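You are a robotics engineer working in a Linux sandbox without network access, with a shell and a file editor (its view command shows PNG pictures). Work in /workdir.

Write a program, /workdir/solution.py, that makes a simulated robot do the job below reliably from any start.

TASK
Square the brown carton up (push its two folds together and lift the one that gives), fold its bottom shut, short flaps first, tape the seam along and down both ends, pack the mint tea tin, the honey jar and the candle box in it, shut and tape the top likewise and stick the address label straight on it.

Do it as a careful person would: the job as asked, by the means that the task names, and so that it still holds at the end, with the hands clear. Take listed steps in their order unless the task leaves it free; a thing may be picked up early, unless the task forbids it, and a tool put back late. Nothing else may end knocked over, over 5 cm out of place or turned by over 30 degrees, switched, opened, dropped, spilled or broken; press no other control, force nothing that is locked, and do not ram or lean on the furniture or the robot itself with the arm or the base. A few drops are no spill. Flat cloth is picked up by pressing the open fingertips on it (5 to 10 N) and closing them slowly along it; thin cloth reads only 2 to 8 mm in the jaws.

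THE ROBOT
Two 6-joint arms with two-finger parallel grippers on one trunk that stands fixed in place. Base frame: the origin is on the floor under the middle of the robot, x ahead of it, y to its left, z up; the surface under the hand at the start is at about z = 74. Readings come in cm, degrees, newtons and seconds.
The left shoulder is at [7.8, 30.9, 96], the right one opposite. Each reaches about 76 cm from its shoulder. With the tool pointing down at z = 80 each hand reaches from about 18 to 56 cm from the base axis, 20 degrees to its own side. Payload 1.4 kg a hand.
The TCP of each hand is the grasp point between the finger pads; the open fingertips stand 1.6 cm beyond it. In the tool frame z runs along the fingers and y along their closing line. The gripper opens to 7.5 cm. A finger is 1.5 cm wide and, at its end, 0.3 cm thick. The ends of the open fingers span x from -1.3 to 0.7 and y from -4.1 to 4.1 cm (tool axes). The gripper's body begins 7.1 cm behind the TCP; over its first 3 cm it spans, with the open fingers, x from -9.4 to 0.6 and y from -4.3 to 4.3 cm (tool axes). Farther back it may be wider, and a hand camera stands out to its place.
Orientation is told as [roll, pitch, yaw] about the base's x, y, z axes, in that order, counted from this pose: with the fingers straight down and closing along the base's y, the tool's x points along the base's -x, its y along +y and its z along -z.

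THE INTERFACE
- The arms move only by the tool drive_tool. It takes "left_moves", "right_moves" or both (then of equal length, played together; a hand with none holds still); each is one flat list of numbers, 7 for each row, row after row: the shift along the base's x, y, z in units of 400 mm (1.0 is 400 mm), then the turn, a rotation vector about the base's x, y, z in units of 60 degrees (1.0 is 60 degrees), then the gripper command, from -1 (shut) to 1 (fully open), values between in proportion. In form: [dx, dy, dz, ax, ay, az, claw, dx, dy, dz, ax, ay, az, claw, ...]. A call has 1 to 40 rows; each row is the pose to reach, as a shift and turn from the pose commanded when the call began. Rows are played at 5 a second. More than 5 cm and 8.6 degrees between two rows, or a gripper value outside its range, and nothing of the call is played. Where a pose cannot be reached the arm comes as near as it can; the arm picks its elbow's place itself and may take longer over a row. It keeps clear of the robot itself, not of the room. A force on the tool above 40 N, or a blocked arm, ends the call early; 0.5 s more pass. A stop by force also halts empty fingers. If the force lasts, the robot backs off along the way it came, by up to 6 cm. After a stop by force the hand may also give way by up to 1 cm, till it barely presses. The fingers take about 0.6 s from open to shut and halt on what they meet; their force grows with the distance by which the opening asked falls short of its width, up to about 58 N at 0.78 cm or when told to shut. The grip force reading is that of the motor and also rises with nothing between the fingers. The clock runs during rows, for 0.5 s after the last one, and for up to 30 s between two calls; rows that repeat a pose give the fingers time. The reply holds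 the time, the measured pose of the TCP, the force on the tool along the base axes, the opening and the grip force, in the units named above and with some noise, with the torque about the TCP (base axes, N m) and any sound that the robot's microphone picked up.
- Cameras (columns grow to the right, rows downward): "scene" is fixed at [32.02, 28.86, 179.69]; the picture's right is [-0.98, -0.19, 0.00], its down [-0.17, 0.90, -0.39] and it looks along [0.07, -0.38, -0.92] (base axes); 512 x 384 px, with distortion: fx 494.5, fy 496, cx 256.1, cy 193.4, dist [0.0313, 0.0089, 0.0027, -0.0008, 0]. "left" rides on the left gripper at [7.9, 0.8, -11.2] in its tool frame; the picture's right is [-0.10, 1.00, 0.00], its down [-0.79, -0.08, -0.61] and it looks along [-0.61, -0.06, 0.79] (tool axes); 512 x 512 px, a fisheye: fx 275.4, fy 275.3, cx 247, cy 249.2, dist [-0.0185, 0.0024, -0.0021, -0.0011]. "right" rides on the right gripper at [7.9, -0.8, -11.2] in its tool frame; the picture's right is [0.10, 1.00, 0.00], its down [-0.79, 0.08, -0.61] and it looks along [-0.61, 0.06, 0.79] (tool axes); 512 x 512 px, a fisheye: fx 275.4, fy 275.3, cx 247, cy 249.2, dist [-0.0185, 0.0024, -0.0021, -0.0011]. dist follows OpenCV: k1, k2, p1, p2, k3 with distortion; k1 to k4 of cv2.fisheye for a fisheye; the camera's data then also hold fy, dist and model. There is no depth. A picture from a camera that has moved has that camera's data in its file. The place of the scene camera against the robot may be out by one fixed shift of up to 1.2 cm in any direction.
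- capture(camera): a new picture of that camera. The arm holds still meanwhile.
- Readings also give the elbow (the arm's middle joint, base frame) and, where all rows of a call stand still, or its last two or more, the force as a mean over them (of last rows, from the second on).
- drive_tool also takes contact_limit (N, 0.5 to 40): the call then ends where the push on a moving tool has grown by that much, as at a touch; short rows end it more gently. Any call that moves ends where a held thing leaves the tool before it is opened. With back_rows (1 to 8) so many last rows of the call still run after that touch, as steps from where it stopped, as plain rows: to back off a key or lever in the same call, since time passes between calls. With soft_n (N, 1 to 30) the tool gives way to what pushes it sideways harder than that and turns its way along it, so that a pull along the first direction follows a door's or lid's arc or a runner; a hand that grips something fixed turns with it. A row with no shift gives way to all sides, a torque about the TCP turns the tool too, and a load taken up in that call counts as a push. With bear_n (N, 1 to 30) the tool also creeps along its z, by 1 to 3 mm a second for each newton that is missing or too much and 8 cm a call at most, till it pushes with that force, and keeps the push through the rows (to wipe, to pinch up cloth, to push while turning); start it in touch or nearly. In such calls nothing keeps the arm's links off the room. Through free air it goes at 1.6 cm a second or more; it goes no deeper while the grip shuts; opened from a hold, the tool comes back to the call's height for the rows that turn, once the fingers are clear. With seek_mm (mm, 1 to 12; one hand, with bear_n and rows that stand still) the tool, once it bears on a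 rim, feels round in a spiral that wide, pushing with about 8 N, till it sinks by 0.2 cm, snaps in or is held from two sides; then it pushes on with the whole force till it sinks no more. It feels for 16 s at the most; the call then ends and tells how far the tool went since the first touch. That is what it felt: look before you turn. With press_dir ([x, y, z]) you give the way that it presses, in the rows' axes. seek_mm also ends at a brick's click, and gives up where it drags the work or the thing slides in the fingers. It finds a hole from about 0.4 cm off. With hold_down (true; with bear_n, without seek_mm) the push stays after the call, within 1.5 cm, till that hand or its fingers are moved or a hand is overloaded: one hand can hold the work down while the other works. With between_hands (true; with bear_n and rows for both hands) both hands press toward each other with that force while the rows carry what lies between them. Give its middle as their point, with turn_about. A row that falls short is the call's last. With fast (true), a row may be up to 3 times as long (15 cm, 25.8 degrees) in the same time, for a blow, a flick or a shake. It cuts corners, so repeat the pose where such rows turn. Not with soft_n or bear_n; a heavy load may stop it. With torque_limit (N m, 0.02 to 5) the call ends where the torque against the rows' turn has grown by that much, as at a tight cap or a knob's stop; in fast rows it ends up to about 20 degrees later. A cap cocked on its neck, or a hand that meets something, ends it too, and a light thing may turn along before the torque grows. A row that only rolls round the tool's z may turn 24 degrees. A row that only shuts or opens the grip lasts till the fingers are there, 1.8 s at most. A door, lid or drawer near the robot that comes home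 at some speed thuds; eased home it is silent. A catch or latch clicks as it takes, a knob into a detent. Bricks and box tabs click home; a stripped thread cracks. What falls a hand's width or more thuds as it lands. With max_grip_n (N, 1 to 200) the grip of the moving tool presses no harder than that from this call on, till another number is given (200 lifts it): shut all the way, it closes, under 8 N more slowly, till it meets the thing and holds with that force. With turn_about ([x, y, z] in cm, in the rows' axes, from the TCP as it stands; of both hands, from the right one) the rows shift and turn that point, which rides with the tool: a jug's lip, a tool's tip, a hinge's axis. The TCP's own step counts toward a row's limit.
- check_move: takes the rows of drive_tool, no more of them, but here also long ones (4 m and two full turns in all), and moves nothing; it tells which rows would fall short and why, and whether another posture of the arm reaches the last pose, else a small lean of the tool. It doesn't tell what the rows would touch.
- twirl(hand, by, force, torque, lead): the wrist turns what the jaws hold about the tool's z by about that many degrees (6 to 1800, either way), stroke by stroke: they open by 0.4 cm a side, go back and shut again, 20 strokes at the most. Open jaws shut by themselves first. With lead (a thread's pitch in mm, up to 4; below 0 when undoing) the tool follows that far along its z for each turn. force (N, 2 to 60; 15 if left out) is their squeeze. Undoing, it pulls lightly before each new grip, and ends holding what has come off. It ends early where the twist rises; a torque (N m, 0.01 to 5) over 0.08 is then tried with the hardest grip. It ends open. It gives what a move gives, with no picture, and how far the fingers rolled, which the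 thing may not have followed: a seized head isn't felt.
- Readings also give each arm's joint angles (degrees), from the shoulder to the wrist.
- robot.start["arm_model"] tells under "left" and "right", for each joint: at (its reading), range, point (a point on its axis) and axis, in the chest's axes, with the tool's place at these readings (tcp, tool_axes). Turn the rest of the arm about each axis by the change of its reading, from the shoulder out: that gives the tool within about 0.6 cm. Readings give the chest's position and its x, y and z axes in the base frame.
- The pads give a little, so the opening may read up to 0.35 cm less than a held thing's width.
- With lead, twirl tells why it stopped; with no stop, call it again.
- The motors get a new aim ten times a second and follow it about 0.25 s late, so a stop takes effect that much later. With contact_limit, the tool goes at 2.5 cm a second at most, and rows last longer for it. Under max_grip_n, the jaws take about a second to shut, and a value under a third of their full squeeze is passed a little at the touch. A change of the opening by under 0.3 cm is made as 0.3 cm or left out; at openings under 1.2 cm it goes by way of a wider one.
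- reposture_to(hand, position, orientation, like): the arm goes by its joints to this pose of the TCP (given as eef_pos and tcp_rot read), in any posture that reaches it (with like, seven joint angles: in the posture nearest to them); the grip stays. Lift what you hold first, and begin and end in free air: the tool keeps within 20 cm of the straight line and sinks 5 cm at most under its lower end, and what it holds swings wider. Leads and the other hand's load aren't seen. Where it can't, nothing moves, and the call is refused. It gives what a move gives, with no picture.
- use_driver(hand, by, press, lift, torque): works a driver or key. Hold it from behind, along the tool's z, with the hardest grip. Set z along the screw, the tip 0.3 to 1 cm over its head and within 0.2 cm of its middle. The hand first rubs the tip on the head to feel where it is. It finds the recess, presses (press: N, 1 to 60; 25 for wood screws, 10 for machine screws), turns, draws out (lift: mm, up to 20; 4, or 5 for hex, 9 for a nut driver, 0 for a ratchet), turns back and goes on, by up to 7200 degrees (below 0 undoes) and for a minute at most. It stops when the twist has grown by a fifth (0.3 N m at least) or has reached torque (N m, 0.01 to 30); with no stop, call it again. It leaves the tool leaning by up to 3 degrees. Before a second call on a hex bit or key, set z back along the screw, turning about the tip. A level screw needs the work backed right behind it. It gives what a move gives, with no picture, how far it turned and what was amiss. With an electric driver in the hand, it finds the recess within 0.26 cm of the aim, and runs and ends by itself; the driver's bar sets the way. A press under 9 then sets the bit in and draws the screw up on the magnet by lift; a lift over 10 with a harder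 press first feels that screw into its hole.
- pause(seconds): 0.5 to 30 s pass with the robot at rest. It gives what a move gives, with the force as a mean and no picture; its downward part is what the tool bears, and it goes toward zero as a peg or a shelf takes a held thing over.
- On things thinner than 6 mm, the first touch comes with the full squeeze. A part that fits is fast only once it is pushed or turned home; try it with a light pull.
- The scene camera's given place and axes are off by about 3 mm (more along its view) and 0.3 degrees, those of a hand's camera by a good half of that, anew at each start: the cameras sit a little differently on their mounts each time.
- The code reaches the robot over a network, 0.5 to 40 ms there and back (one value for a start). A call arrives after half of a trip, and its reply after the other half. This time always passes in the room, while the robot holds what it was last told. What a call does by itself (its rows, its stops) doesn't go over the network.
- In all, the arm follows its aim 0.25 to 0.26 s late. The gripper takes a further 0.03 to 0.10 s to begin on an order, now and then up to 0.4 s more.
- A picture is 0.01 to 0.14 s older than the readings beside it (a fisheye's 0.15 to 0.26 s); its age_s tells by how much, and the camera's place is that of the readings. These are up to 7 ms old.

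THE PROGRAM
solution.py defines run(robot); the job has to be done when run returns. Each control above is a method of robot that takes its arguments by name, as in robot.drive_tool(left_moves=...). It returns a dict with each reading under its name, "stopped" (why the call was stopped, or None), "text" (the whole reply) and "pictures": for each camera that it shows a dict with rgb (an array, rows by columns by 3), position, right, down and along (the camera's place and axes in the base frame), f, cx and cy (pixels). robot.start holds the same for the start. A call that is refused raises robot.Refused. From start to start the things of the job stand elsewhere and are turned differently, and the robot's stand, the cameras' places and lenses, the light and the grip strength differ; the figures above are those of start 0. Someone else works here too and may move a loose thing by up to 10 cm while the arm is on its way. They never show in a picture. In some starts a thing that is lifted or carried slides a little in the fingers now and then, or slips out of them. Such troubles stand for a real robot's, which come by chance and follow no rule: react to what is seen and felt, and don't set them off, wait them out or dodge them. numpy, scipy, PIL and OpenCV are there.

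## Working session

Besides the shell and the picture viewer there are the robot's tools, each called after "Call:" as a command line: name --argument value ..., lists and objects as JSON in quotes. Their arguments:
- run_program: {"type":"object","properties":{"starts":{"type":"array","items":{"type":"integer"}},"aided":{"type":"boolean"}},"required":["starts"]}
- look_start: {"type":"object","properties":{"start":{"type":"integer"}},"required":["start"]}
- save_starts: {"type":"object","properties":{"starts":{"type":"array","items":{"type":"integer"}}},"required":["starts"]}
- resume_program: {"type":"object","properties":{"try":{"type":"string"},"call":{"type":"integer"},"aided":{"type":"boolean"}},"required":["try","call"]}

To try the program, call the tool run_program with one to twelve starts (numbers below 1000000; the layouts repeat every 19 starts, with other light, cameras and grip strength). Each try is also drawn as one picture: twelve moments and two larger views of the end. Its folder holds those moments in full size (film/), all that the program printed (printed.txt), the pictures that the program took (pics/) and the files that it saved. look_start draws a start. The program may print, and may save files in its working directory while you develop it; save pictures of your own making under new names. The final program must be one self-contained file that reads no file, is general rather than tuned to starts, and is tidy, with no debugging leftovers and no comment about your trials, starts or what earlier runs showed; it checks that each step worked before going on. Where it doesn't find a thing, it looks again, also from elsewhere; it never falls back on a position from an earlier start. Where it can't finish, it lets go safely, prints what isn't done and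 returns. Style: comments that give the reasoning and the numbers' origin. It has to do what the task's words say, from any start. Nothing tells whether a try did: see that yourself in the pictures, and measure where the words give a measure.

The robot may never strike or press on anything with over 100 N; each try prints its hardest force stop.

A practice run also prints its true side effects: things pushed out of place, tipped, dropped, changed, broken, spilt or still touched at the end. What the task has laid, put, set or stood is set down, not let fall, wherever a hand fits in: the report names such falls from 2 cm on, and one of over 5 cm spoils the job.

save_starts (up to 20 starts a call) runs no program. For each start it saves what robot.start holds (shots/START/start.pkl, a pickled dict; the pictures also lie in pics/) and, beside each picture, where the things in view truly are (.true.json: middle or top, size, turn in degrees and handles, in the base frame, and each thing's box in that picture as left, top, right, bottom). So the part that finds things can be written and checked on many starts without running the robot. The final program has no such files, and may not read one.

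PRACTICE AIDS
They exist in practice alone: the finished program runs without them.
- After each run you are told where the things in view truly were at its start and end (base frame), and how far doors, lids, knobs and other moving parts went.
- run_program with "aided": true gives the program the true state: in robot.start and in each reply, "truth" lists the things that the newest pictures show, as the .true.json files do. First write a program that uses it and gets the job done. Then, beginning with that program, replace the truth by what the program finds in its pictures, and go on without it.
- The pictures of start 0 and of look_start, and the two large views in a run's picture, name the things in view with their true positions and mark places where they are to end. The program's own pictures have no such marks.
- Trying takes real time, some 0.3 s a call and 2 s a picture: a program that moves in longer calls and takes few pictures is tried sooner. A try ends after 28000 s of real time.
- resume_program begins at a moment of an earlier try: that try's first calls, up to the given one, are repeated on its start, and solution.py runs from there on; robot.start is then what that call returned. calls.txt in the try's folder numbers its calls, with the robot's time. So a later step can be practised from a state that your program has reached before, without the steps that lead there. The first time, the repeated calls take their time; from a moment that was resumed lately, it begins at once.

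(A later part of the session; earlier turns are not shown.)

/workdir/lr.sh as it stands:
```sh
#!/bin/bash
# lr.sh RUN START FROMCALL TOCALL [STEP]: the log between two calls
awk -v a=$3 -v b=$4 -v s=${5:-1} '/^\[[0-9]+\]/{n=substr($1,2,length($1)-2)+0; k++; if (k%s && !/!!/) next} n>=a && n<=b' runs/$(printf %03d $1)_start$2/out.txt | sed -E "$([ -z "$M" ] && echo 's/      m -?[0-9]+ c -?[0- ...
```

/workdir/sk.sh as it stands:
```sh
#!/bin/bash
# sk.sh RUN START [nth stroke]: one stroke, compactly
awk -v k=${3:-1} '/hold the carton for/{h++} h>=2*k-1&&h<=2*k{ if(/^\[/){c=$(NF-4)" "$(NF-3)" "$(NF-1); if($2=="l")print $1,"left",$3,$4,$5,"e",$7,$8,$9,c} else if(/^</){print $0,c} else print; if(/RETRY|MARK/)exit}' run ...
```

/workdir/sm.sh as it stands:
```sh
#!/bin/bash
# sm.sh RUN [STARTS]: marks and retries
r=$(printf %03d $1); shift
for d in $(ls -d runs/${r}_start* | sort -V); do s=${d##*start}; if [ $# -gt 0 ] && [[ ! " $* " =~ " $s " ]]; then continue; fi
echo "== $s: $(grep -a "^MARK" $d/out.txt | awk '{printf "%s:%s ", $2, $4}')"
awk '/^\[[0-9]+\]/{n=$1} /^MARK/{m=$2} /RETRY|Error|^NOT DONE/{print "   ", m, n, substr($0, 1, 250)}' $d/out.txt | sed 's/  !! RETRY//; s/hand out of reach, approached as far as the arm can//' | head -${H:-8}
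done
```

Call:
run_program --starts '[3020,3038,3058,3024,3026,3028,3030,3034]' --aided true

```text
start 3020: the program ran to its end; ended at 2523 s after 2566 calls; force stops 0; side effects: none; picture: runs/138_start3020/film.png
truly, at the start (base frame, cm): brown carton middle [40.7, -8.1, 74.2], turned -85.0 degrees; mint tea tin middle [31.5, 24.4, 78.0], turned -90.0 degrees; brown carton inside top [36.5, -8.5, 81.8], turned -85.0 degrees; honey jar middle [31.5, 17.0, 77.8], turned -90.0 degrees; candle box middle [31.5, 9.6, 77.1], turned 0.0 degrees; address label middle [49.4, 17.0, 81.5], turned -90.0 degrees; brown carton front bottom flap middle [32.1, -8.8, 74.2], turned to 0.0 degrees (shut 90.0, open 0.0); brown carton back bottom flap middle [33.3, -23.8, 75.1], turned to 0.0 degrees (shut 90.0, open 0.0); brown carton left bottom flap middle [32.2, -5.3, 74.8], turned to 0.0 degrees (shut 90.0, open 0.0); brown carton back wall middle [41.9, -23.1, 75.1], turned to 178.0 degrees (shut 90.0, open 0.0); brown carton left wall middle [40.4, -4.6, 74.8], turned to 2.0 degrees (shut 90.0, open 0.0); brown carton front top flap middle [49.3, -7.5, 74.2], turned to 0.0 degrees (shut 90.0, open 0.0); brown carton left top flap middle [48.7, -4.0, 74.8], turned to 0.0 degrees (shut 90.0, open 0.0); brown carton back top flap middle [50.5, -22.4, 75.1], turned to 0.0 degrees (shut 90.0, open 0.0); gift tray middle [31.5, 17.0, 74.7], turned -90.0 degrees; leaflet middle [69.0, -15.0, 87.3], turned -90.0 degrees
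truly, at the end (base frame, cm): brown carton middle [47.0, -16.5, 79.0], turned -57.0 degrees; address label middle [38.0, -22.2, 84.0], turned -149.0 degrees; brown carton back top flap middle [37.6, -23.3, 83.8], turned to 90.0 degrees (shut 90.0, open 0.0); brown carton right top flap middle [44.5, -27.3, 83.1], turned to 94.5 degrees (shut 90.0, open 0.0); brown carton back wall middle [34.4, -25.3, 79.0], turned to 92.5 degrees (shut 90.0, open 0.0); red tape gun middle [40.2, -49.8, 76.9], turned 0.0 degrees; brown carton right wall middle [46.7, -30.4, 79.0], turned to 87.5 degrees (shut 90.0, open 0.0); brown carton front top flap middle [43.8, -18.6, 83.8], turned to 90.2 degrees (shut 90.0, open 0.0); brown carton left top flap middle [36.9, -14.7, 83.4], turned to 89.9 degrees (shut 90.0, open 0.0); brown carton back bottom flap middle [37.6, -23.3, 74.2], turned to 90.0 degrees (shut 90.0, open 0.0); brown carton left wall middle [34.7, -11.5, 79.0], turned to 87.5 degrees (shut 90.0, open 0.0); gift tray middle [31.5, 17.0, 74.7], turned -90.0 degrees
truly, parts that move: brown carton front bottom flap turns from 90 (shut) to 0 (open) degrees: 0 at the start, -52.5 to 90.4 on the way, 90 at the end; brown carton back bottom flap turns from 90 (shut) to 0 (open) degrees: 0 at the start, -51.7 to 90.4 on the way, 90 at the end; brown carton left bottom flap turns from 90 (shut) to 0 (open) degrees: 0 at the start, 0 to 154.9 on the way, 89.7 at the end; brown carton back wall turns from 90 (shut) to 0 (open) degrees: 178 at the start, 45 to 178 on the way, 92.5 at the end; brown carton left wall turns from 90 (shut) to 0 (open) degrees: 2 at the start, 2 to 135 on the way, 87.5 at the end; brown carton front top flap turns from 90 (shut) to 0 (open) degrees: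 0 at the start, -54.5 to 90.3 on the way, 90.2 at the end; brown carton left top flap turns from 90 (shut) to 0 (open) degrees: 0 at the start, -59.8 to 103.4 on the way, 89.9 at the end; brown carton back top flap turns from 90 (shut) to 0 (open) degrees: 0 at the start, -50.9 to 90.3 on the way, 90 at the end
wall 3842 cpu 141

start 3038: the program ran to its end; ended at 1691 s after 1738 calls; force stops 0; side effects: none; picture: runs/138_start3038/film.png
truly, at the start (base frame, cm): brown carton middle [49.4, -17.7, 74.2], turned -72.0 degrees; mint tea tin middle [50.4, 8.8, 78.0], turned 177.0 degrees; brown carton inside top [45.4, -19.1, 81.8], turned -72.0 degrees; honey jar middle [43.0, 9.2, 77.8], turned 177.0 degrees; candle box middle [35.6, 9.6, 77.1], turned -93.0 degrees; address label middle [61.5, 13.9, 81.5], turned -84.0 degrees; brown carton left bottom flap middle [40.5, -17.0, 74.8], turned to 0.0 degrees (shut 90.0, open 0.0); brown carton front bottom flap middle [41.2, -20.5, 74.2], turned to 0.0 degrees (shut 90.0, open 0.0); brown carton left wall middle [48.3, -14.4, 74.8], turned to 2.0 degrees (shut 90.0, open 0.0); brown carton back bottom flap middle [46.0, -34.7, 75.1], turned to 0.0 degrees (shut 90.0, open 0.0); brown carton back wall middle [54.2, -32.0, 75.1], turned to 178.0 degrees (shut 90.0, open 0.0); brown carton left top flap middle [56.1, -11.8, 74.8], turned to 0.0 degrees (shut 90.0, open 0.0); brown carton front top flap middle [57.6, -15.0, 74.2], turned to 0.0 degrees (shut 90.0, open 0.0); brown carton back top flap middle [62.3, -29.2, 75.1], turned to 0.0 degrees (shut 90.0, open 0.0); red tape gun middle [49.1, -50.7, 76.9], turned -1.0 degrees; gift tray middle [43.0, 9.2, 74.7], turned 177.0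 degrees
truly, at the end (base frame, cm): brown carton middle [45.6, -13.9, 79.0], turned -55.0 degrees; address label middle [37.5, -19.7, 84.0], turned -146.0 degrees; brown carton back top flap middle [36.5, -21.0, 83.8], turned to 90.2 degrees (shut 90.0, open 0.0); brown carton right top flap middle [43.6, -24.7, 82.8], turned to 99.0 degrees (shut 90.0, open 0.0); brown carton back wall middle [33.4, -23.2, 79.0], turned to 92.4 degrees (shut 90.0, open 0.0); brown carton right wall middle [45.9, -27.7, 79.0], turned to 87.6 degrees (shut 90.0, open 0.0); red tape gun middle [49.4, -51.5, 76.9], turned -1.0 degrees; brown carton front top flap middle [42.5, -16.1, 83.8], turned to 89.9 degrees (shut 90.0, open 0.0); brown carton left top flap middle [35.4, -12.4, 83.4], turned to 89.9 degrees (shut 90.0, open 0.0); brown carton left wall middle [33.1, -9.4, 79.0], turned to 87.6 degrees (shut 90.0, open 0.0); brown carton front bottom flap middle [42.5, -16.1, 74.2], turned to 90.0 degrees (shut 90.0, open 0.0)
truly, parts that move: brown carton left bottom flap turns from 90 (shut) to 0 (open) degrees: 0 at the start, -2.2 to 148.7 on the way, 89.7 at the end; brown carton front bottom flap turns from 90 (shut) to 0 (open) degrees: 0 at the start, -55.9 to 90.4 on the way, 90 at the end; brown carton left wall turns from 90 (shut) to 0 (open) degrees: 2 at the start, 2 to 135 on the way, 87.6 at the end; brown carton back bottom flap turns from 90 (shut) to 0 (open) degrees: 0 at the start, -50.1 to 90.3 on the way, 90 at the end; brown carton back wall turns from 90 (shut) to 0 (open) degrees: 178 at the start, 45 to 178 on the way, 92.4 at the end; brown carton left top flap turns from 90 (shut) to 0 (open) degrees: 0 at the start, -77 to 106.6 on the way,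 89.9 at the end; brown carton front top flap turns from 90 (shut) to 0 (open) degrees: 0 at the start, -64.4 to 90.4 on the way, 89.9 at the end; brown carton back top flap turns from 90 (shut) to 0 (open) degrees: 0 at the start, -65.8 to 90.6 on the way, 90.2 at the end
wall 2472 cpu 114

start 3058: the program ran to its end; ended at 1034 s after 986 calls; force stops 0; side effects: none; picture: runs/138_start3058/film.png
truly, at the start (base frame, cm): brown carton middle [40.7, -8.1, 74.2], turned -85.0 degrees; mint tea tin middle [31.5, 24.4, 78.0], turned -90.0 degrees; brown carton inside top [36.5, -8.5, 81.8], turned -85.0 degrees; honey jar middle [31.5, 17.0, 77.8], turned -90.0 degrees; candle box middle [31.5, 9.6, 77.1], turned 0.0 degrees; address label middle [49.4, 17.0, 81.5], turned -90.0 degrees; brown carton left bottom flap middle [32.2, -5.3, 74.8], turned to 0.0 degrees (shut 90.0, open 0.0); brown carton front bottom flap middle [32.1, -8.8, 74.2], turned to 0.0 degrees (shut 90.0, open 0.0); gift tray middle [31.5, 17.0, 74.7], turned -90.0 degrees; brown carton left wall middle [40.4, -4.6, 74.8], turned to 2.0 degrees (shut 90.0, open 0.0); brown carton back bottom flap middle [33.3, -23.8, 75.1], turned to 0.0 degrees (shut 90.0, open 0.0); brown carton right bottom flap middle [34.0, -27.2, 74.4], turned to -0.0 degrees (shut 90.0, open 0.0); brown carton back wall middle [41.9, -23.1, 75.1], turned to 178.0 degrees (shut 90.0, open 0.0); label feeder middle [52.0, 17.0, 77.7], turned -90.0 degrees; brown carton left top flap middle [48.7, -4.0, 74.8], turned to 0.0 degrees (shut 90.0, open 0.0); brown carton right wall middle [42.2, -26.6, 74.4], turned to 2.0 degrees (shut 90.0, open 0.0)
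truly, at the end (base frame, cm): brown carton middle [41.7, -21.8, 89.5], turned -44.0 degrees; mint tea tin middle [31.5, 24.4, 78.0], turned -90.0 degrees; brown carton inside top [44.6, -18.8, 81.9], turned -44.0 degrees; honey jar middle [31.5, 17.0, 77.8], turned -90.0 degrees; candle box middle [31.5, 9.6, 77.1], turned 0.0 degrees; address label middle [49.4, 17.0, 81.5], turned -90.0 degrees; brown carton front top flap middle [35.7, -28.0, 89.4], turned to 1.4 degrees (shut 90.0, open 0.0); brown carton right top flap middle [44.2, -35.7, 81.9], turned to 0.8 degrees (shut 90.0, open 0.0); brown carton left top flap middle [28.1, -20.1, 81.8], turned to -1.2 degrees (shut 90.0, open 0.0); brown carton back top flap middle [36.2, -28.5, 74.3], turned to 1.2 degrees (shut 90.0, open 0.0); brown carton right wall middle [50.0, -29.8, 81.8], turned to 87.5 degrees (shut 90.0, open 0.0); red tape gun middle [38.4, -59.7, 76.9], turned 12.0 degrees; brown carton front bottom flap middle [45.0, -18.4, 85.7], turned to 90.2 degrees (shut 90.0, open 0.0); brown carton left wall middle [33.9, -14.3, 81.8], turned to 87.5 degrees (shut 90.0, open 0.0); brown carton left bottom flap middle [39.5, -13.9, 82.0], turned to 93.2 degrees (shut 90.0, open 0.0); brown carton back wall middle [42.2, -22.2, 74.2], turned to 92.5 degrees (shut 90.0, open 0.0)
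truly, parts that move: brown carton left bottom flap turns from 90 (shut) to 0 (open) degrees: 0 at the start, -1.1 to 156.4 on the way, 93.2 at the end; brown carton front bottom flap turns from 90 (shut) to 0 (open) degrees: 0 at the start, -48.4 to 90.4 on the way, 90.2 at the end; brown carton left wall turns from 90 (shut) to 0 (open) degrees: 2 at the start, 2 to 135 on the way, 87.5 at the end; brown carton back bottom flap turns from 90 (shut) to 0 (open) degrees: 0 at the start, -56.3 to 90.4 on the way, 89.6 at the end; brown carton right bottom flap turns from 90 (shut) to 0 (open) degrees: -0 at the start, -2.4 to 157.5 on the way, 93.7 at the end; brown carton back wall turns from 90 (shut) to 0 (open) degrees: 178 at the start, 45 to 178 on the way, 92.5 at the end; brown carton left top flap turns from 90 (shut) to 0 (open) degrees: 0 at the start, -1.4 to 0 on the way, -1.2 at the end; brown carton right wall turns from 90 (shut) to 0 (open) degrees: 2 at the start, 2 to 135 on the way, 87.5 at the end
EXC
wall 1421 cpu 82

start 3024: the program ran to its end; ended at 1499 s after 1527 calls; force stops 0; side effects: none; picture: runs/138_start3024/film.png
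truly, at the start (base frame, cm): brown carton middle [37.5, -16.0, 74.2], turned -90.0 degrees; mint tea tin middle [31.1, 2.7, 78.0], turned 95.0 degrees; brown carton inside top [33.3, -16.0, 81.8], turned -90.0 degrees; honey jar middle [30.4, 10.1, 77.8], turned 95.0 degrees; candle box middle [29.7, 17.5, 77.1], turned -175.0 degrees; address label middle [49.4, 12.0, 81.5], turned -90.0 degrees; gift tray middle [30.4, 10.1, 74.7], turned 95.0 degrees; brown carton left bottom flap middle [29.3, -12.5, 74.8], turned to 0.0 degrees (shut 90.0, open 0.0); brown carton front bottom flap middle [28.9, -16.0, 74.2], turned to 0.0 degrees (shut 90.0, open 0.0); brown carton left wall middle [37.5, -12.5, 74.8], turned to 2.0 degrees (shut 90.0, open 0.0); brown carton back bottom flap middle [28.9, -31.0, 75.1], turned to 0.0 degrees (shut 90.0, open 0.0); label feeder middle [52.0, 12.0, 77.7], turned -90.0 degrees; brown carton back wall middle [37.5, -31.0, 75.1], turned to 178.0 degrees (shut 90.0, open 0.0); brown carton left top flap middle [45.8, -12.5, 74.8], turned to 0.0 degrees (shut 90.0, open 0.0); brown carton front top flap middle [46.2, -16.0, 74.2], turned to 0.0 degrees (shut 90.0, open 0.0); brown carton back top flap middle [46.2, -31.0, 75.1], turned to 0.0 degrees (shut 90.0, open 0.0)
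truly, at the end (base frame, cm): brown carton middle [45.0, -15.3, 79.0], turned -58.0 degrees; address label middle [36.8, -20.9, 84.0], turned -148.0 degrees; brown carton back top flap middle [35.6, -22.0, 83.8], turned to 90.2 degrees (shut 90.0, open 0.0); brown carton right top flap middle [42.5, -26.0, 83.1], turned to 95.4 degrees (shut 90.0, open 0.0); brown carton back wall middle [32.3, -24.0, 79.0], turned to 92.4 degrees (shut 90.0, open 0.0); red tape gun middle [40.4, -55.3, 76.9], turned 1.0 degrees; brown carton right wall middle [44.6, -29.1, 79.0], turned to 87.6 degrees (shut 90.0, open 0.0); brown carton front top flap middle [41.8, -17.3, 83.8], turned to 90.1 degrees (shut 90.0, open 0.0); brown carton left top flap middle [34.9, -13.3, 83.4], turned to 89.9 degrees (shut 90.0, open 0.0); brown carton back bottom flap middle [35.6, -22.0, 74.2], turned to 90.0 degrees (shut 90.0, open 0.0); brown carton left wall middle [32.7, -10.2, 79.0], turned to 87.6 degrees (shut 90.0, open 0.0)
truly, parts that move: brown carton left bottom flap turns from 90 (shut) to 0 (open) degrees: 0 at the start, 0 to 154.2 on the way, 89.7 at the end; brown carton front bottom flap turns from 90 (shut) to 0 (open) degrees: 0 at the start, -52.4 to 90.4 on the way, 90 at the end; brown carton left wall turns from 90 (shut) to 0 (open) degrees: 2 at the start, 2 to 135 on the way, 87.6 at the end; brown carton back bottom flap turns from 90 (shut) to 0 (open) degrees: 0 at the start, -51.9 to 90.5 on the way, 90 at the end; brown carton back wall turns from 90 (shut) to 0 (open) degrees: 178 at the start, 45 to 178 on the way, 92.4 at the end; brown carton left top flap turns from 90 (shut) to 0 (open) degrees: 0 at the start, -62.4 to 103.4 on the way, 89.9 at the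 end; brown carton front top flap turns from 90 (shut) to 0 (open) degrees: 0 at the start, -56.8 to 90.2 on the way, 90.1 at the end; brown carton back top flap turns from 90 (shut) to 0 (open) degrees: 0 at the start, -57.3 to 90.5 on the way, 90.2 at the end
wall 2267 cpu 103

start 3026: the program ran to its end; ended at 1648 s after 1698 calls; force stops 0; side effects: none; picture: runs/138_start3026/film.png
truly, at the start (base frame, cm): brown carton middle [43.8, -11.3, 74.2], turned -76.0 degrees; mint tea tin middle [36.4, 19.0, 78.0], turned 79.0 degrees; brown carton inside top [39.8, -12.3, 81.8], turned -76.0 degrees; honey jar middle [37.8, 26.3, 77.8], turned 79.0 degrees; candle box middle [39.2, 33.6, 77.1], turned 169.0 degrees; address label middle [54.4, 15.8, 81.5], turned -74.0 degrees; brown carton left bottom flap middle [35.0, -9.9, 74.8], turned to 0.0 degrees (shut 90.0, open 0.0); gift tray middle [37.8, 26.3, 74.7], turned 79.0 degrees; brown carton front bottom flap middle [35.5, -13.4, 74.2], turned to 0.0 degrees (shut 90.0, open 0.0); brown carton left wall middle [43.0, -7.9, 74.8], turned to 2.0 degrees (shut 90.0, open 0.0); brown carton back bottom flap middle [39.0, -27.9, 75.1], turned to 0.0 degrees (shut 90.0, open 0.0); label feeder middle [56.9, 16.5, 77.7], turned -74.0 degrees; brown carton left top flap middle [51.0, -6.0, 74.8], turned to 0.0 degrees (shut 90.0, open 0.0); brown carton front top flap middle [52.2, -9.3, 74.2], turned to 0.0 degrees (shut 90.0, open 0.0); brown carton back wall middle [47.4, -25.9, 75.1], turned to 178.0 degrees (shut 90.0, open 0.0); brown carton back top flap middle [55.8, -23.8, 75.1], turned to 0.0 degrees (shut 90.0, open 0.0)
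truly, at the end (base frame, cm): brown carton middle [44.7, -14.9, 79.0], turned -58.0 degrees; address label middle [36.1, -20.0, 84.0], turned -147.0 degrees; brown carton back top flap middle [35.3, -21.7, 83.8], turned to 90.2 degrees (shut 90.0, open 0.0); brown carton right top flap middle [42.2, -25.7, 82.9], turned to 97.1 degrees (shut 90.0, open 0.0); brown carton back wall middle [32.0, -23.7, 79.0], turned to 92.5 degrees (shut 90.0, open 0.0); brown carton right wall middle [44.3, -28.8, 79.0], turned to 87.5 degrees (shut 90.0, open 0.0); red tape gun middle [44.7, -54.7, 76.9], turned 1.0 degrees; gift tray middle [37.8, 26.3, 74.7], turned 79.0 degrees; brown carton front top flap middle [41.4, -17.0, 83.8], turned to 90.0 degrees (shut 90.0, open 0.0); brown carton left top flap middle [34.5, -13.0, 83.4], turned to 89.9 degrees (shut 90.0, open 0.0); brown carton back bottom flap middle [35.3, -21.7, 74.2], turned to 90.0 degrees (shut 90.0, open 0.0); brown carton left wall middle [32.3, -9.9, 79.0], turned to 87.5 degrees (shut 90.0, open 0.0); brown carton front bottom flap middle [41.4, -17.0, 74.2], turned to 90.0 degrees (shut 90.0, open 0.0)
truly, parts that move: brown carton left bottom flap turns from 90 (shut) to 0 (open) degrees: 0 at the start, 0 to 154.7 on the way, 89.7 at the end; brown carton front bottom flap turns from 90 (shut) to 0 (open) degrees: 0 at the start, -51.6 to 90.5 on the way, 90 at the end; brown carton left wall turns from 90 (shut) to 0 (open) degrees: 2 at the start, 2 to 135 on the way, 87.5 at the end; brown carton back bottom flap turns from 90 (shut) to 0 (open) degrees: 0 at the start, -54.9 to 90.5 on the way, 90 at the end; brown carton left top flap turns from 90 (shut) to 0 (open) degrees: 0 at the start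, -61.6 to 103.4 on the way, 89.9 at the end; brown carton front top flap turns from 90 (shut) to 0 (open) degrees: 0 at the start, -59.9 to 90 on the way, 90 at the end; brown carton back wall turns from 90 (shut) to 0 (open) degrees: 178 at the start, 45 to 178 on the way, 92.5 at the end; brown carton back top flap turns from 90 (shut) to 0 (open) degrees: 0 at the start, -58.8 to 90.5 on the way, 90.2 at the end
wall 2412 cpu 107

start 3028: the program ran to its end; ended at 1576 s after 1624 calls; force stops 0; side effects: none; picture: runs/138_start3028/film.png
truly, at the start (base frame, cm): brown carton middle [29.7, -19.0, 74.2], turned -93.0 degrees; mint tea tin middle [31.7, 10.4, 78.0], turned 114.0 degrees; brown carton inside top [25.5, -18.7, 81.8], turned -93.0 degrees; honey jar middle [28.8, 17.1, 77.8], turned 114.0 degrees; candle box middle [25.8, 23.9, 77.1], turned -156.0 degrees; address label middle [44.7, 3.8, 81.5], turned -92.0 degrees; gift tray middle [28.8, 17.1, 74.7], turned 114.0 degrees; brown carton left wall middle [29.9, -15.5, 74.8], turned to 2.0 degrees (shut 90.0, open 0.0); label feeder middle [47.2, 3.7, 77.7], turned -92.0 degrees; brown carton left top flap middle [38.2, -15.9, 74.8], turned to 0.0 degrees (shut 90.0, open 0.0); brown carton left bottom flap middle [21.7, -15.0, 74.8], turned to 0.0 degrees (shut 90.0, open 0.0); brown carton front top flap middle [38.4, -19.5, 74.2], turned to 0.0 degrees (shut 90.0, open 0.0); brown carton front bottom flap middle [21.1, -18.5, 74.2], turned to 0.0 degrees (shut 90.0, open 0.0); brown carton back wall middle [28.9, -33.9, 75.1], turned to 178.0 degrees (shut 90.0, open 0.0); brown carton back top flap middle [37.5, -34.4, 75.1], turned to 0.0 degrees (shut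 90.0, open 0.0); brown carton back bottom flap middle [20.3, -33.4, 75.1], turned to 0.0 degrees (shut 90.0, open 0.0)
truly, at the end (base frame, cm): brown carton middle [44.5, -19.0, 79.0], turned -60.0 degrees; address label middle [35.6, -23.4, 84.2], turned -150.0 degrees; brown carton back top flap middle [34.7, -25.2, 83.8], turned to 90.1 degrees (shut 90.0, open 0.0); brown carton right top flap middle [41.6, -29.5, 82.9], turned to 97.2 degrees (shut 90.0, open 0.0); brown carton back wall middle [31.4, -27.1, 79.0], turned to 91.3 degrees (shut 90.0, open 0.0); brown carton right wall middle [43.6, -32.7, 79.0], turned to 88.7 degrees (shut 90.0, open 0.0); red tape gun middle [32.6, -60.3, 76.9], turned 9.0 degrees; brown carton front top flap middle [41.2, -21.0, 83.9], turned to 89.1 degrees (shut 90.0, open 0.0); brown carton left top flap middle [34.3, -16.7, 83.4], turned to 89.8 degrees (shut 90.0, open 0.0); brown carton back bottom flap middle [34.7, -25.2, 74.2], turned to 90.0 degrees (shut 90.0, open 0.0); brown carton left wall middle [32.3, -13.4, 79.0], turned to 88.7 degrees (shut 90.0, open 0.0); gift tray middle [28.8, 17.1, 74.7], turned 114.0 degrees; leaflet middle [62.6, -26.2, 87.3], turned -82.0 degrees
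truly, parts that move: brown carton left wall turns from 90 (shut) to 0 (open) degrees: 2 at the start, 2 to 135 on the way, 88.7 at the end; brown carton left top flap turns from 90 (shut) to 0 (open) degrees: 0 at the start, -68.3 to 105.2 on the way, 89.8 at the end; brown carton left bottom flap turns from 90 (shut) to 0 (open) degrees: 0 at the start, 0 to 154.4 on the way, 89.7 at the end; brown carton front top flap turns from 90 (shut) to 0 (open) degrees: 0 at the start, -62.8 to 89.1 on the way, 89.1 at the end; brown carton front bottom flap turns from 90 (shut) to 0 (open) degrees: 0 at the start, -52.6 to 90.5 on the way, 90 at the end; brown carton back wall turns from 90 (shut) to 0 (open) degrees: 178 at the start, 45 to 178 on the way, 91.3 at the end; brown carton back top flap turns from 90 (shut) to 0 (open) degrees: 0 at the start, -55.9 to 90.4 on the way, 90.1 at the end; brown carton back bottom flap turns from 90 (shut) to 0 (open) degrees: 0 at the start, -52.6 to 90.6 on the way, 90 at the end
wall 2386 cpu 107

start 3030: the program ran to its end; ended at 1548 s after 1539 calls; force stops 0; side effects: none; picture: runs/138_start3030/film.png
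truly, at the start (base frame, cm): brown carton middle [34.6, -24.7, 74.2], turned -117.0 degrees; mint tea tin middle [27.6, 5.9, 78.0], turned 96.0 degrees; brown carton inside top [30.9, -22.8, 81.8], turned -117.0 degrees; honey jar middle [26.8, 13.2, 77.8], turned 96.0 degrees; candle box middle [26.0, 20.6, 77.1], turned -174.0 degrees; address label middle [44.8, 10.1, 81.5], turned -92.0 degrees; gift tray middle [26.8, 13.2, 74.7], turned 96.0 degrees; brown carton left wall middle [36.2, -21.6, 74.8], turned to 2.0 degrees (shut 90.0, open 0.0); brown carton left bottom flap middle [28.9, -17.8, 74.8], turned to 0.0 degrees (shut 90.0, open 0.0); brown carton front bottom flap middle [26.9, -20.7, 74.2], turned to 0.0 degrees (shut 90.0, open 0.0); brown carton back wall middle [27.8, -38.0, 75.1], turned to 178.0 degrees (shut 90.0, open 0.0); label feeder middle [47.4, 10.0, 77.7], turned -92.0 degrees; brown carton back bottom flap middle [20.1, -34.1, 75.1], turned to 0.0 degrees (shut 90.0, open 0.0); brown carton left top flap middle [43.5, -25.3, 74.8], turned to 0.0 degrees (shut 90.0, open 0.0); brown carton front top flap middle [42.3, -28.6, 74.2], turned to 0.0 degrees (shut 90.0, open 0.0); brown carton right wall middle [26.1, -41.2, 74.4], turned to 2.0 degrees (shut 90.0, open 0.0)
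truly, at the end (base frame, cm): brown carton middle [43.2, -19.9, 79.0], turned -60.0 degrees; address label middle [34.5, -25.2, 84.2], turned -151.0 degrees; brown carton back top flap middle [33.5, -26.1, 83.8], turned to 90.1 degrees (shut 90.0, open 0.0); brown carton right top flap middle [40.2, -30.4, 82.8], turned to 99.7 degrees (shut 90.0, open 0.0); brown carton back wall middle [30.2, -28.0, 79.0], turned to 92.3 degrees (shut 90.0, open 0.0); brown carton right wall middle [42.2, -33.6, 79.0], turned to 87.7 degrees (shut 90.0, open 0.0); brown carton front top flap middle [39.9, -21.8, 83.9], turned to 88.5 degrees (shut 90.0, open 0.0); brown carton left top flap middle [33.1, -17.5, 83.4], turned to 89.8 degrees (shut 90.0, open 0.0); red tape gun middle [34.1, -64.7, 76.9], turned 1.0 degrees; brown carton back bottom flap middle [33.5, -26.1, 74.2], turned to 90.0 degrees (shut 90.0, open 0.0); brown carton left wall middle [31.1, -14.2, 79.0], turned to 87.7 degrees (shut 90.0, open 0.0); gift tray middle [26.8, 13.2, 74.7], turned 96.0 degrees
truly, parts that move: brown carton left wall turns from 90 (shut) to 0 (open) degrees: 2 at the start, 2 to 135 on the way, 87.7 at the end; brown carton left bottom flap turns from 90 (shut) to 0 (open) degrees: 0 at the start, -1.7 to 156.2 on the way, 89.7 at the end; brown carton front bottom flap turns from 90 (shut) to 0 (open) degrees: 0 at the start, -51 to 90.5 on the way, 90 at the end; brown carton back wall turns from 90 (shut) to 0 (open) degrees: 178 at the start, 45 to 178 on the way, 92.3 at the end; brown carton back bottom flap turns from 90 (shut) to 0 (open) degrees: 0 at the start, -53.9 to 90.4 on the way, 90 at the end; brown carton left top flap turns from 90 (shut) to 0 (open) degrees: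 0 at the start, -59.6 to 105 on the way, 89.8 at the end; brown carton front top flap turns from 90 (shut) to 0 (open) degrees: 0 at the start, -71.8 to 88.5 on the way, 88.5 at the end; brown carton right wall turns from 90 (shut) to 0 (open) degrees: 2 at the start, 2 to 135 on the way, 87.7 at the end
wall 2339 cpu 102

start 3034: the program ran to its end; ended at 1657 s after 1658 calls; force stops 0; side effects: none; picture: runs/138_start3034/film.png
truly, at the start (base frame, cm): brown carton middle [39.9, -14.6, 74.2], turned -107.0 degrees; mint tea tin middle [30.8, 22.9, 78.0], turned -64.0 degrees; brown carton inside top [35.9, -13.3, 81.8], turned -107.0 degrees; honey jar middle [34.1, 16.3, 77.8], turned -64.0 degrees; candle box middle [37.3, 9.6, 77.1], turned 26.0 degrees; address label middle [50.8, 13.4, 81.5], turned -85.0 degrees; gift tray middle [34.1, 16.3, 74.7], turned -64.0 degrees; brown carton front bottom flap middle [31.7, -12.0, 74.2], turned to 0.0 degrees (shut 90.0, open 0.0); brown carton left bottom flap middle [33.1, -8.8, 74.8], turned to 0.0 degrees (shut 90.0, open 0.0); brown carton back bottom flap middle [27.2, -26.3, 75.1], turned to 0.0 degrees (shut 90.0, open 0.0); brown carton left wall middle [41.0, -11.2, 74.8], turned to 2.0 degrees (shut 90.0, open 0.0); brown carton back wall middle [35.4, -28.9, 75.1], turned to 178.0 degrees (shut 90.0, open 0.0); brown carton left top flap middle [48.9, -13.7, 74.8], turned to 0.0 degrees (shut 90.0, open 0.0); brown carton front top flap middle [48.2, -17.2, 74.2], turned to 0.0 degrees (shut 90.0, open 0.0); label feeder middle [53.4, 13.6, 77.7], turned -85.0 degrees; brown carton back top flap middle [43.7, -31.5, 75.1], turned to 0.0 degrees (shut 90.0, open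 0.0)
truly, at the end (base frame, cm): brown carton middle [44.9, -14.8, 79.0], turned -54.0 degrees; address label middle [36.7, -20.2, 84.1], turned -145.0 degrees; brown carton back top flap middle [35.9, -21.9, 83.8], turned to 90.1 degrees (shut 90.0, open 0.0); brown carton right top flap middle [43.0, -25.6, 82.9], turned to 98.2 degrees (shut 90.0, open 0.0); brown carton back wall middle [32.8, -24.2, 79.0], turned to 92.2 degrees (shut 90.0, open 0.0); red tape gun middle [38.6, -58.2, 76.9], turned -17.0 degrees; brown carton right wall middle [45.3, -28.6, 79.0], turned to 87.8 degrees (shut 90.0, open 0.0); brown carton front top flap middle [41.8, -17.0, 83.8], turned to 89.6 degrees (shut 90.0, open 0.0); brown carton left top flap middle [34.7, -13.4, 83.4], turned to 89.8 degrees (shut 90.0, open 0.0); brown carton back bottom flap middle [35.9, -21.9, 74.2], turned to 90.0 degrees (shut 90.0, open 0.0); gift tray middle [34.1, 16.3, 74.7], turned -64.0 degrees; brown carton left wall middle [32.3, -10.4, 79.0], turned to 87.8 degrees (shut 90.0, open 0.0); brown carton front bottom flap middle [41.8, -17.0, 74.2], turned to 90.0 degrees (shut 90.0, open 0.0)
truly, parts that move: brown carton front bottom flap turns from 90 (shut) to 0 (open) degrees: 0 at the start, -51.7 to 90.4 on the way, 90 at the end; brown carton left bottom flap turns from 90 (shut) to 0 (open) degrees: 0 at the start, 0 to 153.7 on the way, 89.7 at the end; brown carton back bottom flap turns from 90 (shut) to 0 (open) degrees: 0 at the start, -54 to 90.5 on the way, 90 at the end; brown carton left wall turns from 90 (shut) to 0 (open) degrees: 2 at the start, 2 to 135 on the way, 87.8 at the end; brown carton back wall turns from 90 (shut) to 0 (open) degrees: 178 at the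 start, 45 to 178 on the way, 92.2 at the end; brown carton left top flap turns from 90 (shut) to 0 (open) degrees: 0 at the start, -65.7 to 106.7 on the way, 89.8 at the end; brown carton front top flap turns from 90 (shut) to 0 (open) degrees: 0 at the start, -53.6 to 90.3 on the way, 89.6 at the end; brown carton back top flap turns from 90 (shut) to 0 (open) degrees: 0 at the start, -61.1 to 90.5 on the way, 90.1 at the end
wall 2388 cpu 117
```

```bash
cd /workdir; ./sm.sh 138; python3 st.py 138 | cut -c1-68
```

```text
== 3020: survey:121 aside:151 open:201 square:281 bottom:501 tape:888 over:1009 spread:1101 tin:1143 jar:1183 candles:1254 top:1468 tape2:2455 label:2504 press:2530 back:2562 
    bottom [657]  the tape gun does not roll along the carton ['<lambda>', 'tape_seam', 'roll']
    tape [929]  the carton does not tip over ['turn_over', 'tip_over']
    top [1674]  the carton's seam is not taped ['<lambda>', 'tape_seam', 'check_tape']
    top [1863]  the carton's seam is not taped ['<lambda>', 'tape_seam', 'check_tape']
    top [2058]  the carton's seam is not taped ['<lambda>', 'tape_seam', 'check_tape']
    top [2255]  the carton's seam is not taped ['<lambda>', 'tape_seam', 'check_tape']
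== 3024: survey:121 aside:151 open:200 square:278 bottom:490 tape:659 over:733 spread:839 tin:891 jar:941 candles:985 top:1205 tape2:1414 label:1465 press:1491 back:1523 
== 3026: survey:121 aside:149 open:198 square:274 bottom:490 tape:705 over:821 spread:925 tin:969 jar:1017 candles:1063 top:1281 tape2:1591 label:1636 press:1664 back:1694 
    top [1351]  stopped in row 5 (right hand): the held thing left the tool; the commanded pose is now the measured one ['<lambda>', 'tape_seam', 'take_gun', 'pick_up', 'shift', 'move', 'follow', 'play_easing', 'play', 'drive', 'drive']
== 3028: survey:121 aside:155 open:204 square:286 bottom:496 tape:667 over:739 spread:899 tin:945 jar:991 candles:1072 top:1288 tape2:1515 label:1564 press:1590 back:1620 
== 3030: survey:121 aside:151 open:200 square:278 bottom:496 tape:665 over:739 spread:829 tin:875 jar:911 candles:953 top:1213 tape2:1426 label:1475 press:1501 back:1535 
== 3034: survey:121 aside:147 open:196 square:294 bottom:520 tape:683 over:755 spread:943 tin:985 jar:1039 candles:1118 top:1336 tape2:1549 label:1598 press:1622 back:1654 
    open [229]  the left arm cannot reach [ 47. -21. 102.] ['square_up', 'set_square', 'shear', '__init__', 'take_flaps', 'follow']
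    over [791]  the right hand is held up ['spread_flaps', 'bend_until', 'push_flaps', 'follow']
== 3038: survey:121 aside:151 open:200 square:278 bottom:492 tape:787 over:861 spread:967 tin:1011 jar:1094 candles:1140 top:1358 tape2:1605 label:1642 press:1668 back:1734 
    bottom [558]  stopped in row 5 (right hand): the held thing left the tool; the commanded pose is now the measured one ['<lambda>', 'tape_seam', 'take_gun', 'pick_up', 'shift', 'move', 'follow', 'play_easing', 'play', 'drive', 'drive']
    press [1688]  stopped in row 5 (right hand): the held thing left the tool; the commanded pose is now the measured one ['put_gun_back', 'move_gun', 'set_down', 'travel', 'play', 'drive', 'drive']
== 3058: survey:121 aside:149 open:198 square:276 bottom:490 tape:681 
    bottom [658]  the carton's right end is not taped ['<lambda>', 'tape_seam', 'check_tape']
    tape [720]  the carton does not tip over ['turn_over', 'tip_over']
    tape [805]  the carton does not tip over ['turn_over', 'tip_over']
    tape [854]  the carton does not tip over ['turn_over', 'tip_over']
    tape [905]  the carton does not tip over ['turn_over', 'tip_over']
    tape [978]  the carton does not stay where it is ['turn_over', 'stand_up', 'carry', 'approach']
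lateral T-is: sight, right end, seam>0, seam -1..-6, seam<-8, left a
138/3020   0.2  -0.2   0.1   0.1  -0.2  -0.4  -0.7 | -0.8 -0.5 | 4.3
138/3020  -0.1  -0.6  -0.1  -0.2  -0.5  -0.8  -0.8 | -0.3 -0.0 | 3.5
138/3024   0.3   0.1   0.3   0.3   0.2   0.1   0.4 | 0.2 0.5 | 2.9 |
138/3024   0.2   0.2   0.3   0.3   0.1   0.3   0.4 | 0.1 0.5 | 2.3 |
138/3026   0.3   0.1   0.2   0.1   0.2   0.1   0.4 | -0.2 0.6 | 2.9 
138/3026   0.2   0.1   0.4   0.3   0.3   0.0  -0.3 | 0.3 0.7 | 2.8 |
138/3028   0.1   0.2   0.2   0.2   0.0   0.3   0.3 | 0.0 0.4 | 3.1 |
138/3028   0.2   0.3  -0.0   0.0  -0.4  -0.2  -0.4 | -0.8 -0.3 | 3.5
138/3030   0.0  -0.0   0.2   0.2  -0.0   0.3   0.5 | 0.3 0.5 | 2.9 |
138/3030   0.1   0.1   0.2   0.3  -0.0   0.3   0.8 | 0.2 0.9 | 3.2 |
138/3034   0.2   0.1   0.1   0.2  -0.1   0.2   0.4 | 0.1 0.5 | 3.2 |
138/3034   0.3   0.3   0.2   0.3  -0.1   0.3   0.7 | 0.3 0.8 | 3.0 |
138/3038   0.3   0.3   0.0  -0.3  -0.5  -0.2  -0.2 | 0.4 0.7 | 3.0 |
138/3038   0.0   0.2   0.1   0.2  -0.0   0.2   0.6 | 0.4 0.6 | 2.9 |
138/3058   0.7  -0.3   0.2  -0.2  -1.1  -1.2  -1.0 | -1.2 -0.9 | 3.1
```

```bash
cd /workdir; ./sk.sh 138 3020 3 | cut -c1-100 | sed -n '8,14p;18,27p;32,44p'; echo; ./sk.sh 138 3020 1 | cut -c1-100 | tail -16 | head -9; echo;  ./sk.sh 138 3058 1 | cut -c1-100 | sed -n '7,18p'
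```

```text
  SIGHT seam -0.0 -0.6 roller [-0.7  6.4] 0.53
<1548> 15.5 7.5 F 0.0 0.0 | is 15.7 -0.5 6.7 L110 a0.0 | T 14.6 -0.2 7.4  47.0 -16.5 y-57
<1550> 15.0 -2.8 F 0.0 0.0 | is 14.6 -0.8 -2.7 L124 a0.5 | T 13.5 -0.3 -2.2  47.0 -16.5 y-57
<1552> 12.9 -2.0 F 0.0 0.0 | is 13.6 0.9 -2.7 L123 a-0.0 | T 12.7 1.0 -2.2  47.0 -16.5 y-57
<1554> 12.4 -1.0 F 3.0 0.0 | is 13.0 -0.0 -1.7 L123 a-0.0 | T 12.9 0.7 -1.5 rip t90 !! heard:
<1556> 12.4 -0.2 F 5.5 1.2 | is 12.7 -0.2 -0.6 L123 a0.1 | T 12.7 0.5 -0.3  47.0 -16.5 y-57
<1558> 12.4 1.3 F 5.5 1.5 | is 12.7 0.2 1.4 L123 a0.0 | T 12.7 0.9 1.8 snap, rip !! None snap,
<1566> 12.4 4.9 F 4.0 1.2 | is 8.8 -0.4 7.1 L125 a0.0 | T 8.7 0.3 7.4 rip t90 !! heard:
<1568> 9.6 6.6 F 0.0 0.0 | is 9.3 0.1 6.5 L113 a-0.0 | T 9.5 1.4 6.6  47.0 -16.5 y-57
<1570> 9.6 6.3 F 3.0 0.0 | is 9.6 0.1 6.3 L112 a-0.1 | T 9.6 1.5 6.5  47.0 -16.5 y-57
<1572> 9.6 6.3 F 5.5 0.0 | is 9.8 0.1 6.2 L112 a-0.1 | T 9.5 1.3 6.5 rip t90 !! heard:
<1574> 8.3 6.3 F 5.5 1.2 | is 6.5 -0.7 6.3 L109 a0.4 | T 6.7 1.1 6.6 rip t90 !! heard:
<1576> 6.8 6.3 F 5.5 -0.1 | is 6.2 -0.3 6.3 L101 a0.6 | T 6.5 1.5 6.5  47.0 -16.5 y-57
<1578> 5.3 6.3 F 5.5 -0.5 | is 6.1 -0.2 6.3 L98 a0.7 | T 6.4 1.5 6.6  47.0 -16.5 y-57
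<1580> 3.8 6.3 F 5.5 0.0 | is 5.1 0.6 6.3 L95 a0.3 | T 5.4 2.3 6.5  47.0 -16.5 y-57
<1582> 2.3 6.3 F 5.5 0.9 | is 1.8 0.3 6.3 L97 a0.2 | T 2.3 2.0 6.5  47.0 -16.5 y-57
<1584> 1.8 6.3 F 5.5 0.0 | is 1.8 0.2 6.3 L94 a0.1 | T 2.0 2.2 6.5  47.0 -16.5 y-57
<1594> 0.4 6.3 F 5.5 0.5 | is 0.2 -0.1 6.1 L89 a0.1 | T 0.6 2.0 6.4  47.0 -16.5 y-57
<1596> -1.1 6.3 F 5.5 0.4 | is -1.5 -0.2 6.1 L83 a0.2 | T -1.0 1.7 6.4  47.0 -16.5 y-57
<1598> -2.6 6.3 F 5.5 0.1 | is -2.6 0.0 6.1 L76 a0.2 | T -2.2 2.1 6.3  47.0 -16.5 y-57
<1600> -4.1 6.3 F 5.5 0.2 | is -4.2 0.2 6.0 L70 a0.1 | T -3.8 2.2 6.4 snap t90 !! heard:
<1602> -5.6 6.3 F 5.5 0.1 | is -6.0 0.2 6.2 L61 a-0.0 | T -5.7 1.9 6.4  47.0 -16.5 y-57
<1604> -7.1 6.3 F 5.5 -0.1 | is -7.6 -0.4 6.2 L52 a0.2 | T -7.4 1.1 6.4 rip t90 !! heard:
<1606> -8.6 6.3 F 5.5 -0.5 | is -8.6 -0.5 6.3 L43 a0.5 | T -8.4 0.5 6.3 rip t90 !! heard:
<1608> -9.3 6.3 F 4.0 -0.5 | is -8.6 -0.2 6.4 L38 a0.6 | T -8.5 0.8 6.4  47.0 -16.5 y-57
<1610> -10.0 6.3 F 4.0 0.0 | is -9.3 0.2 6.3 L37 a0.5 | T -9.1 1.3 6.3  47.0 -16.5 y-57
<1612> -10.7 6.3 F 4.0 0.5 | is -10.9 0.7 6.3 L38 a0.1 | T -10.6 1.8 6.3  47.0 -16.5 y-57
<1614> -11.4 6.3 F 4.0 0.4 | is -12.5 0.5 5.5 L40 a-0.2 | T -12.5 1.7 5.5 rip t90 !! heard:
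<1616> -12.1 6.3 F 4.0 -0.3 | is -13.9 -0.3 3.6 L42 a-0.0 | T -14.0 0.7 3.7  47.0 -16.5 y-57
<1618> -12.7 3.4 F 0.0 1.0 | is -13.5 -0.5 2.0 L38 a0.3 | T -13.9 0.5 2.0  47.0 -16.5 y-57

<613> -11.4 6.3 F 4.0 -0.1 | is -12.4 0.1 5.2 L40 a-0.0 | T -12.5 -0.2 5.3  32.6 -28.7 y-60
<615> -12.7 3.2 F 0.0 1.0 | is -12.7 -0.2 3.9 L35 a0.1 | T -12.9 -0.6 4.2 rip t90 !! heard:
<617> -12.7 3.2 F 0.0 1.6 | is -12.7 0.1 4.0 L35 a0.1 | T -12.7 -0.3 4.4  32.6 -28.7 y-60
<619> -12.7 3.2 F 0.0 2.4 | is -12.7 0.1 4.0 L35 a0.0 | T -12.7 -0.3 4.2  32.6 -28.7 y-60
<621> -12.7 3.2 F 0.0 3.0 | is -12.7 0.2 3.9 L35 a-0.1 | T -12.7 -0.3 4.2  32.6 -28.7 y-60
<623> -12.4 3.2 F 3.0 3.7 | is -12.4 0.2 3.8 L36 a-0.2 | T -12.6 -0.4 4.4  32.6 -28.7 y-60
<625> -12.4 3.2 F 5.5 3.7 | is -12.1 -0.2 3.5 L34 a-0.0 | T -12.8 -0.8 4.3  32.5 -28.7 y-60
<627> -12.4 2.0 F 5.5 1.0 | is -11.9 -0.0 3.5 L33 a-0.0 | T -12.8 -0.7 4.2  32.6 -28.7 y-60
<629> -12.4 0.5 F 5.5 2.1 | is -11.4 0.0 3.4 L31 a-0.0 | T -12.7 -0.6 4.1  33.7 -29.3 y-56

[531] left 35.7 -19.8 91.5 e 0.3 -0.5 -0.3 32.5 -28.5 y-59
  SIGHT seam 0.1 1.7 roller [1.1 6. ] 0.62
<534> 15.5 7.5 F 0.0 0.0 | is 15.0 0.4 6.6 L111 a0.0 | T 15.2 1.1 7.2  32.5 -28.5 y-59
<536> 15.0 -2.8 F 0.0 0.0 | is 14.7 -0.2 -2.9 L124 a0.1 | T 14.5 -0.3 -1.8  32.5 -28.5 y-59
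<538> 12.9 -2.0 F 0.0 0.0 | is 12.7 -0.1 -2.2 L124 a0.2 | T 12.8 0.0 -1.6  32.5 -28.5 y-59
<540> 12.4 -1.0 F 3.0 0.0 | is 12.6 0.1 -1.7 L124 a0.1 | T 12.8 -0.1 -0.9  32.5 -28.5 y-59
<542> 12.4 -0.2 F 5.5 1.2 | is 12.5 -0.1 -0.2 L124 a0.2 | T 12.7 -0.8 0.7 rip t90 !! heard:
<544> 12.4 1.3 F 5.5 1.2 | is 12.2 -0.3 1.3 L124 a0.4 | T 12.6 -0.7 2.2  32.5 -28.4 y-59
<546> 12.4 2.8 F 5.5 1.1 | is 12.0 -0.1 3.1 L122 a0.4 | T 12.8 -0.5 3.7 rip t90 !! heard:
<548> 12.4 3.5 F 4.0 0.9 | is 11.9 0.1 3.7 L121 a0.4 | T 12.6 0.0 4.3  32.5 -28.3 y-59
<550> 12.4 4.2 F 4.0 0.7 | is 12.0 0.2 4.0 L121 a0.3 | T 12.7 0.2 4.6  32.5 -28.3 y-59
<552> 12.4 4.9 F 4.0 0.8 | is 8.4 -0.3 6.9 L126 a0.4 | T 9.0 -0.3 7.5 rip t90 !! heard:
```

```bash
cd /workdir; cat lq.sh; ./lq.sh 138 3058 681 760 | cut -c1-150
```

```text
#!/bin/bash
W=400 ./lr.sh "$@" | sed -E 's/[lr]b=(9[0-9]|10[0-9]) //g; s/[fB]b=(89|9[01]) //g; s/th=8[789] //; s/ t90//; s/ (79.0|86.4) y/ y/; s/\| true.*//; s/-0\.0/0/g; s/ 0\.0/ 0/g' | cut -c1-${WW:-150}
[683] l 28.1 44.8 103.1 e -0.2 -0.1 -0.1 | 33.8 -29.1 y-55
  hand tip the carton over right [1.4 1.7 1.6 0.6] 0
[685] r 44.2 -22.2 94.3 e 0.3 0.4 0 | 33.8 -29.1 y-55
  LOOK carton 39.3 -25.4 -54.4 skew 89 moved -0.1 0 1.6 score 0.44 err -0.5 -0.3 0 0.6
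[689] r 44.0 -22.0 93.3 e -0.3 0.2 -0.4 | 33.8 -29.1 y-55
[691] r 44.0 -22.0 93.3 e -0.1 0.1 -0.3 | 33.8 -29.1 y-55
[693] r 44.0 -22.0 93.3 e -0.1 0.1 0 | 33.8 -29.1 y-55
[695] r 48.2 -19.0 91.1 e -0.9 -0.9 -0.7 | 34.3 -28.8 87.0 y-55 t92
[697] r 48.4 -18.8 91.1 e -0.9 -0.9 -0.7 | 34.5 -28.7 87.2 y-55 t93
  tip 18 0.2 -1.3 -0.7
[699] r 49.2 -18.3 90.9 e -0.9 -1.0 -0.6 | 35.0 -28.3 87.9 y-55 t96
  tip 21 0.3 -1.3 -0.6
[701] r 49.9 -17.8 90.6 e -0.7 -1.0 -0.5 | 35.6 -27.9 88.6 y-55 t99
  tip 24 0.4 -1.2 -0.5
[703] r 50.6 -17.3 90.3 e -0.9 -1.2 -0.3 | 36.0 -27.6 89.0 y-55 t101
  tip 27 0.5 -1.4 -0.3
[705] r 51.3 -16.8 90.0 e -0.8 -1.2 -0.1 | 36.7 -27.2 89.7 y-55 t104
  tip 30 0.5 -1.3 -0.1
[707] r 51.9 -16.3 89.6 e -0.7 -1.2 0 | 37.3 -26.7 90.2 y-55 t106
  tip 33 0.6 -1.3 0
[709] r 52.6 -15.9 89.2 e -0.7 -1.3 0.2 | 37.8 -26.3 90.6 y-55 t109
  tip 36 0.6 -1.3 0.2
[711] r 53.2 -15.4 88.7 e -0.4 -1.2 0.3 | 38.7 -25.7 91.2 y-55 t112
  tip 39 0.7 -1.0 0.3
[713] r 53.8 -15.0 88.2 e -0.3 -1.2 0.5 | 39.3 -25.3 91.7 y-55 t115
  tip 42 0.8 -0.9 0.5
[715] r 49.2 -18.3 92.2 e 0.5 -0.2 0.8 | 32.5 -30.0 y-54
[717] l 47.5 -1.9 96.4 e -0.2 -0.2 -0.5 | 32.5 -30.0 y-54
[720] r 39.8 -24.1 102.1 e -0.5 -0.1 0 | ft=2 32.5 -30.0 y-54
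  LOOK carton 38.1 -25.9 -55.4 skew 90 moved -7.7 -5.2 -1.0 score 0.41 (0.41) err -0.3 0 0 -1.4
  !! RETRY the carton does not tip over ['turn_over', 'tip_over']
[724] l 28.1 44.8 103.1 e -0.2 0 0 | ft=2 32.5 -30.0 y-54
[726] r 27.0 -42.5 101.4 e 0 0 -0.2 | ft=2 32.5 -30.0 y-54
  place carton 38.1 -25.6 -60.7 cost 8.3
  hand take the carton's corner left [ 0.  -0.  69.2 -0.9] 0
  hand take the carton's corner right [-0.1  0.3 28.8  1. ] 0
[728] l 38.5 -10.5 88.4 e -0.3 0 -0.1 | ft=2 32.5 -30.0 y-54
[730] r 37.6 -41.3 88.4 e -0.1 -0.1 0.1 | 32.5 -30.0 y-54
  LOOK carton 37.9 -25.9 -55.9 skew 90 moved -0.2 0 -0.5 score 0.37 err -0.5 -0.1 0 -1.9
[735] l 38.5 -10.5 88.4 e -0.1 -0.1 0.1 | ft=2 32.5 -30.0 y-54
[737] l 38.5 -10.5 88.4 e 0 -0.2 0 | ft=2 32.5 -30.0 y-54
[739] l 38.5 -10.5 88.4 e 0 0 -0.3 | ft=2 32.5 -30.0 y-54
[741] r 37.6 -41.3 88.4 e -0.1 0 0 | ft=2 32.5 -30.0 y-54
[743] l 37.8 -14.0 88.4 e 0.2 0.1 0.1 | r 38.0 -37.9 88.4 e 0 0.1 -0.3 | 32.5 -29.6 y-54
[745] l 38.4 -13.8 88.4 e 0.3 0.2 0.1 | r 37.6 -37.7 88.4 e 0.1 -0.1 -0.3 | 32.6 -29.3 y-55
[747] l 39.0 -13.7 88.4 e 0.1 0.1 0.2 | r 37.2 -37.5 88.4 e 0.1 -0.1 -0.2 | 32.6 -28.8 y-57
[749] l 39.0 -13.7 88.4 e 0 0.1 0.1 | r 37.2 -37.5 88.4 e 0 0 -0.2 | 32.6 -28.7 y-57
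[751] l 39.0 -13.7 88.4 e 0 0.1 0.1 | r 37.2 -37.5 88.4 e 0 0 -0.2 | 32.6 -28.7 y-57
[753] l 39.0 -13.7 88.4 e 0.3 0.3 0.1 | r 37.2 -37.5 88.4 e 0.1 0 -0.2 | 32.6 -28.7 y-57
[755] l 40.0 -10.3 88.4 e 0.5 0.5 -0.4 | r 36.3 -40.9 88.4 e 0.2 0 -0.1 | 32.6 -28.7 y-57
[757] l 32.5 -13.5 104.2 e -0.6 -0.4 0.3 | 32.6 -28.7 y-57
[760] r 31.1 -34.6 98.4 e -0.2 0 -0.1 | 32.6 -28.7 y-57
  LOOK carton 38.4 -25.0 -58.8 skew 90 moved 0.3 0.6 1.8 score 0.36 err -0.2 0 0 -1.8
  SLIDE err 0.3 0.6 1.8 [ 0. -0. 69. -1.] [-0.  0. 29.  1.] 32.6 -28.7 y-57
```

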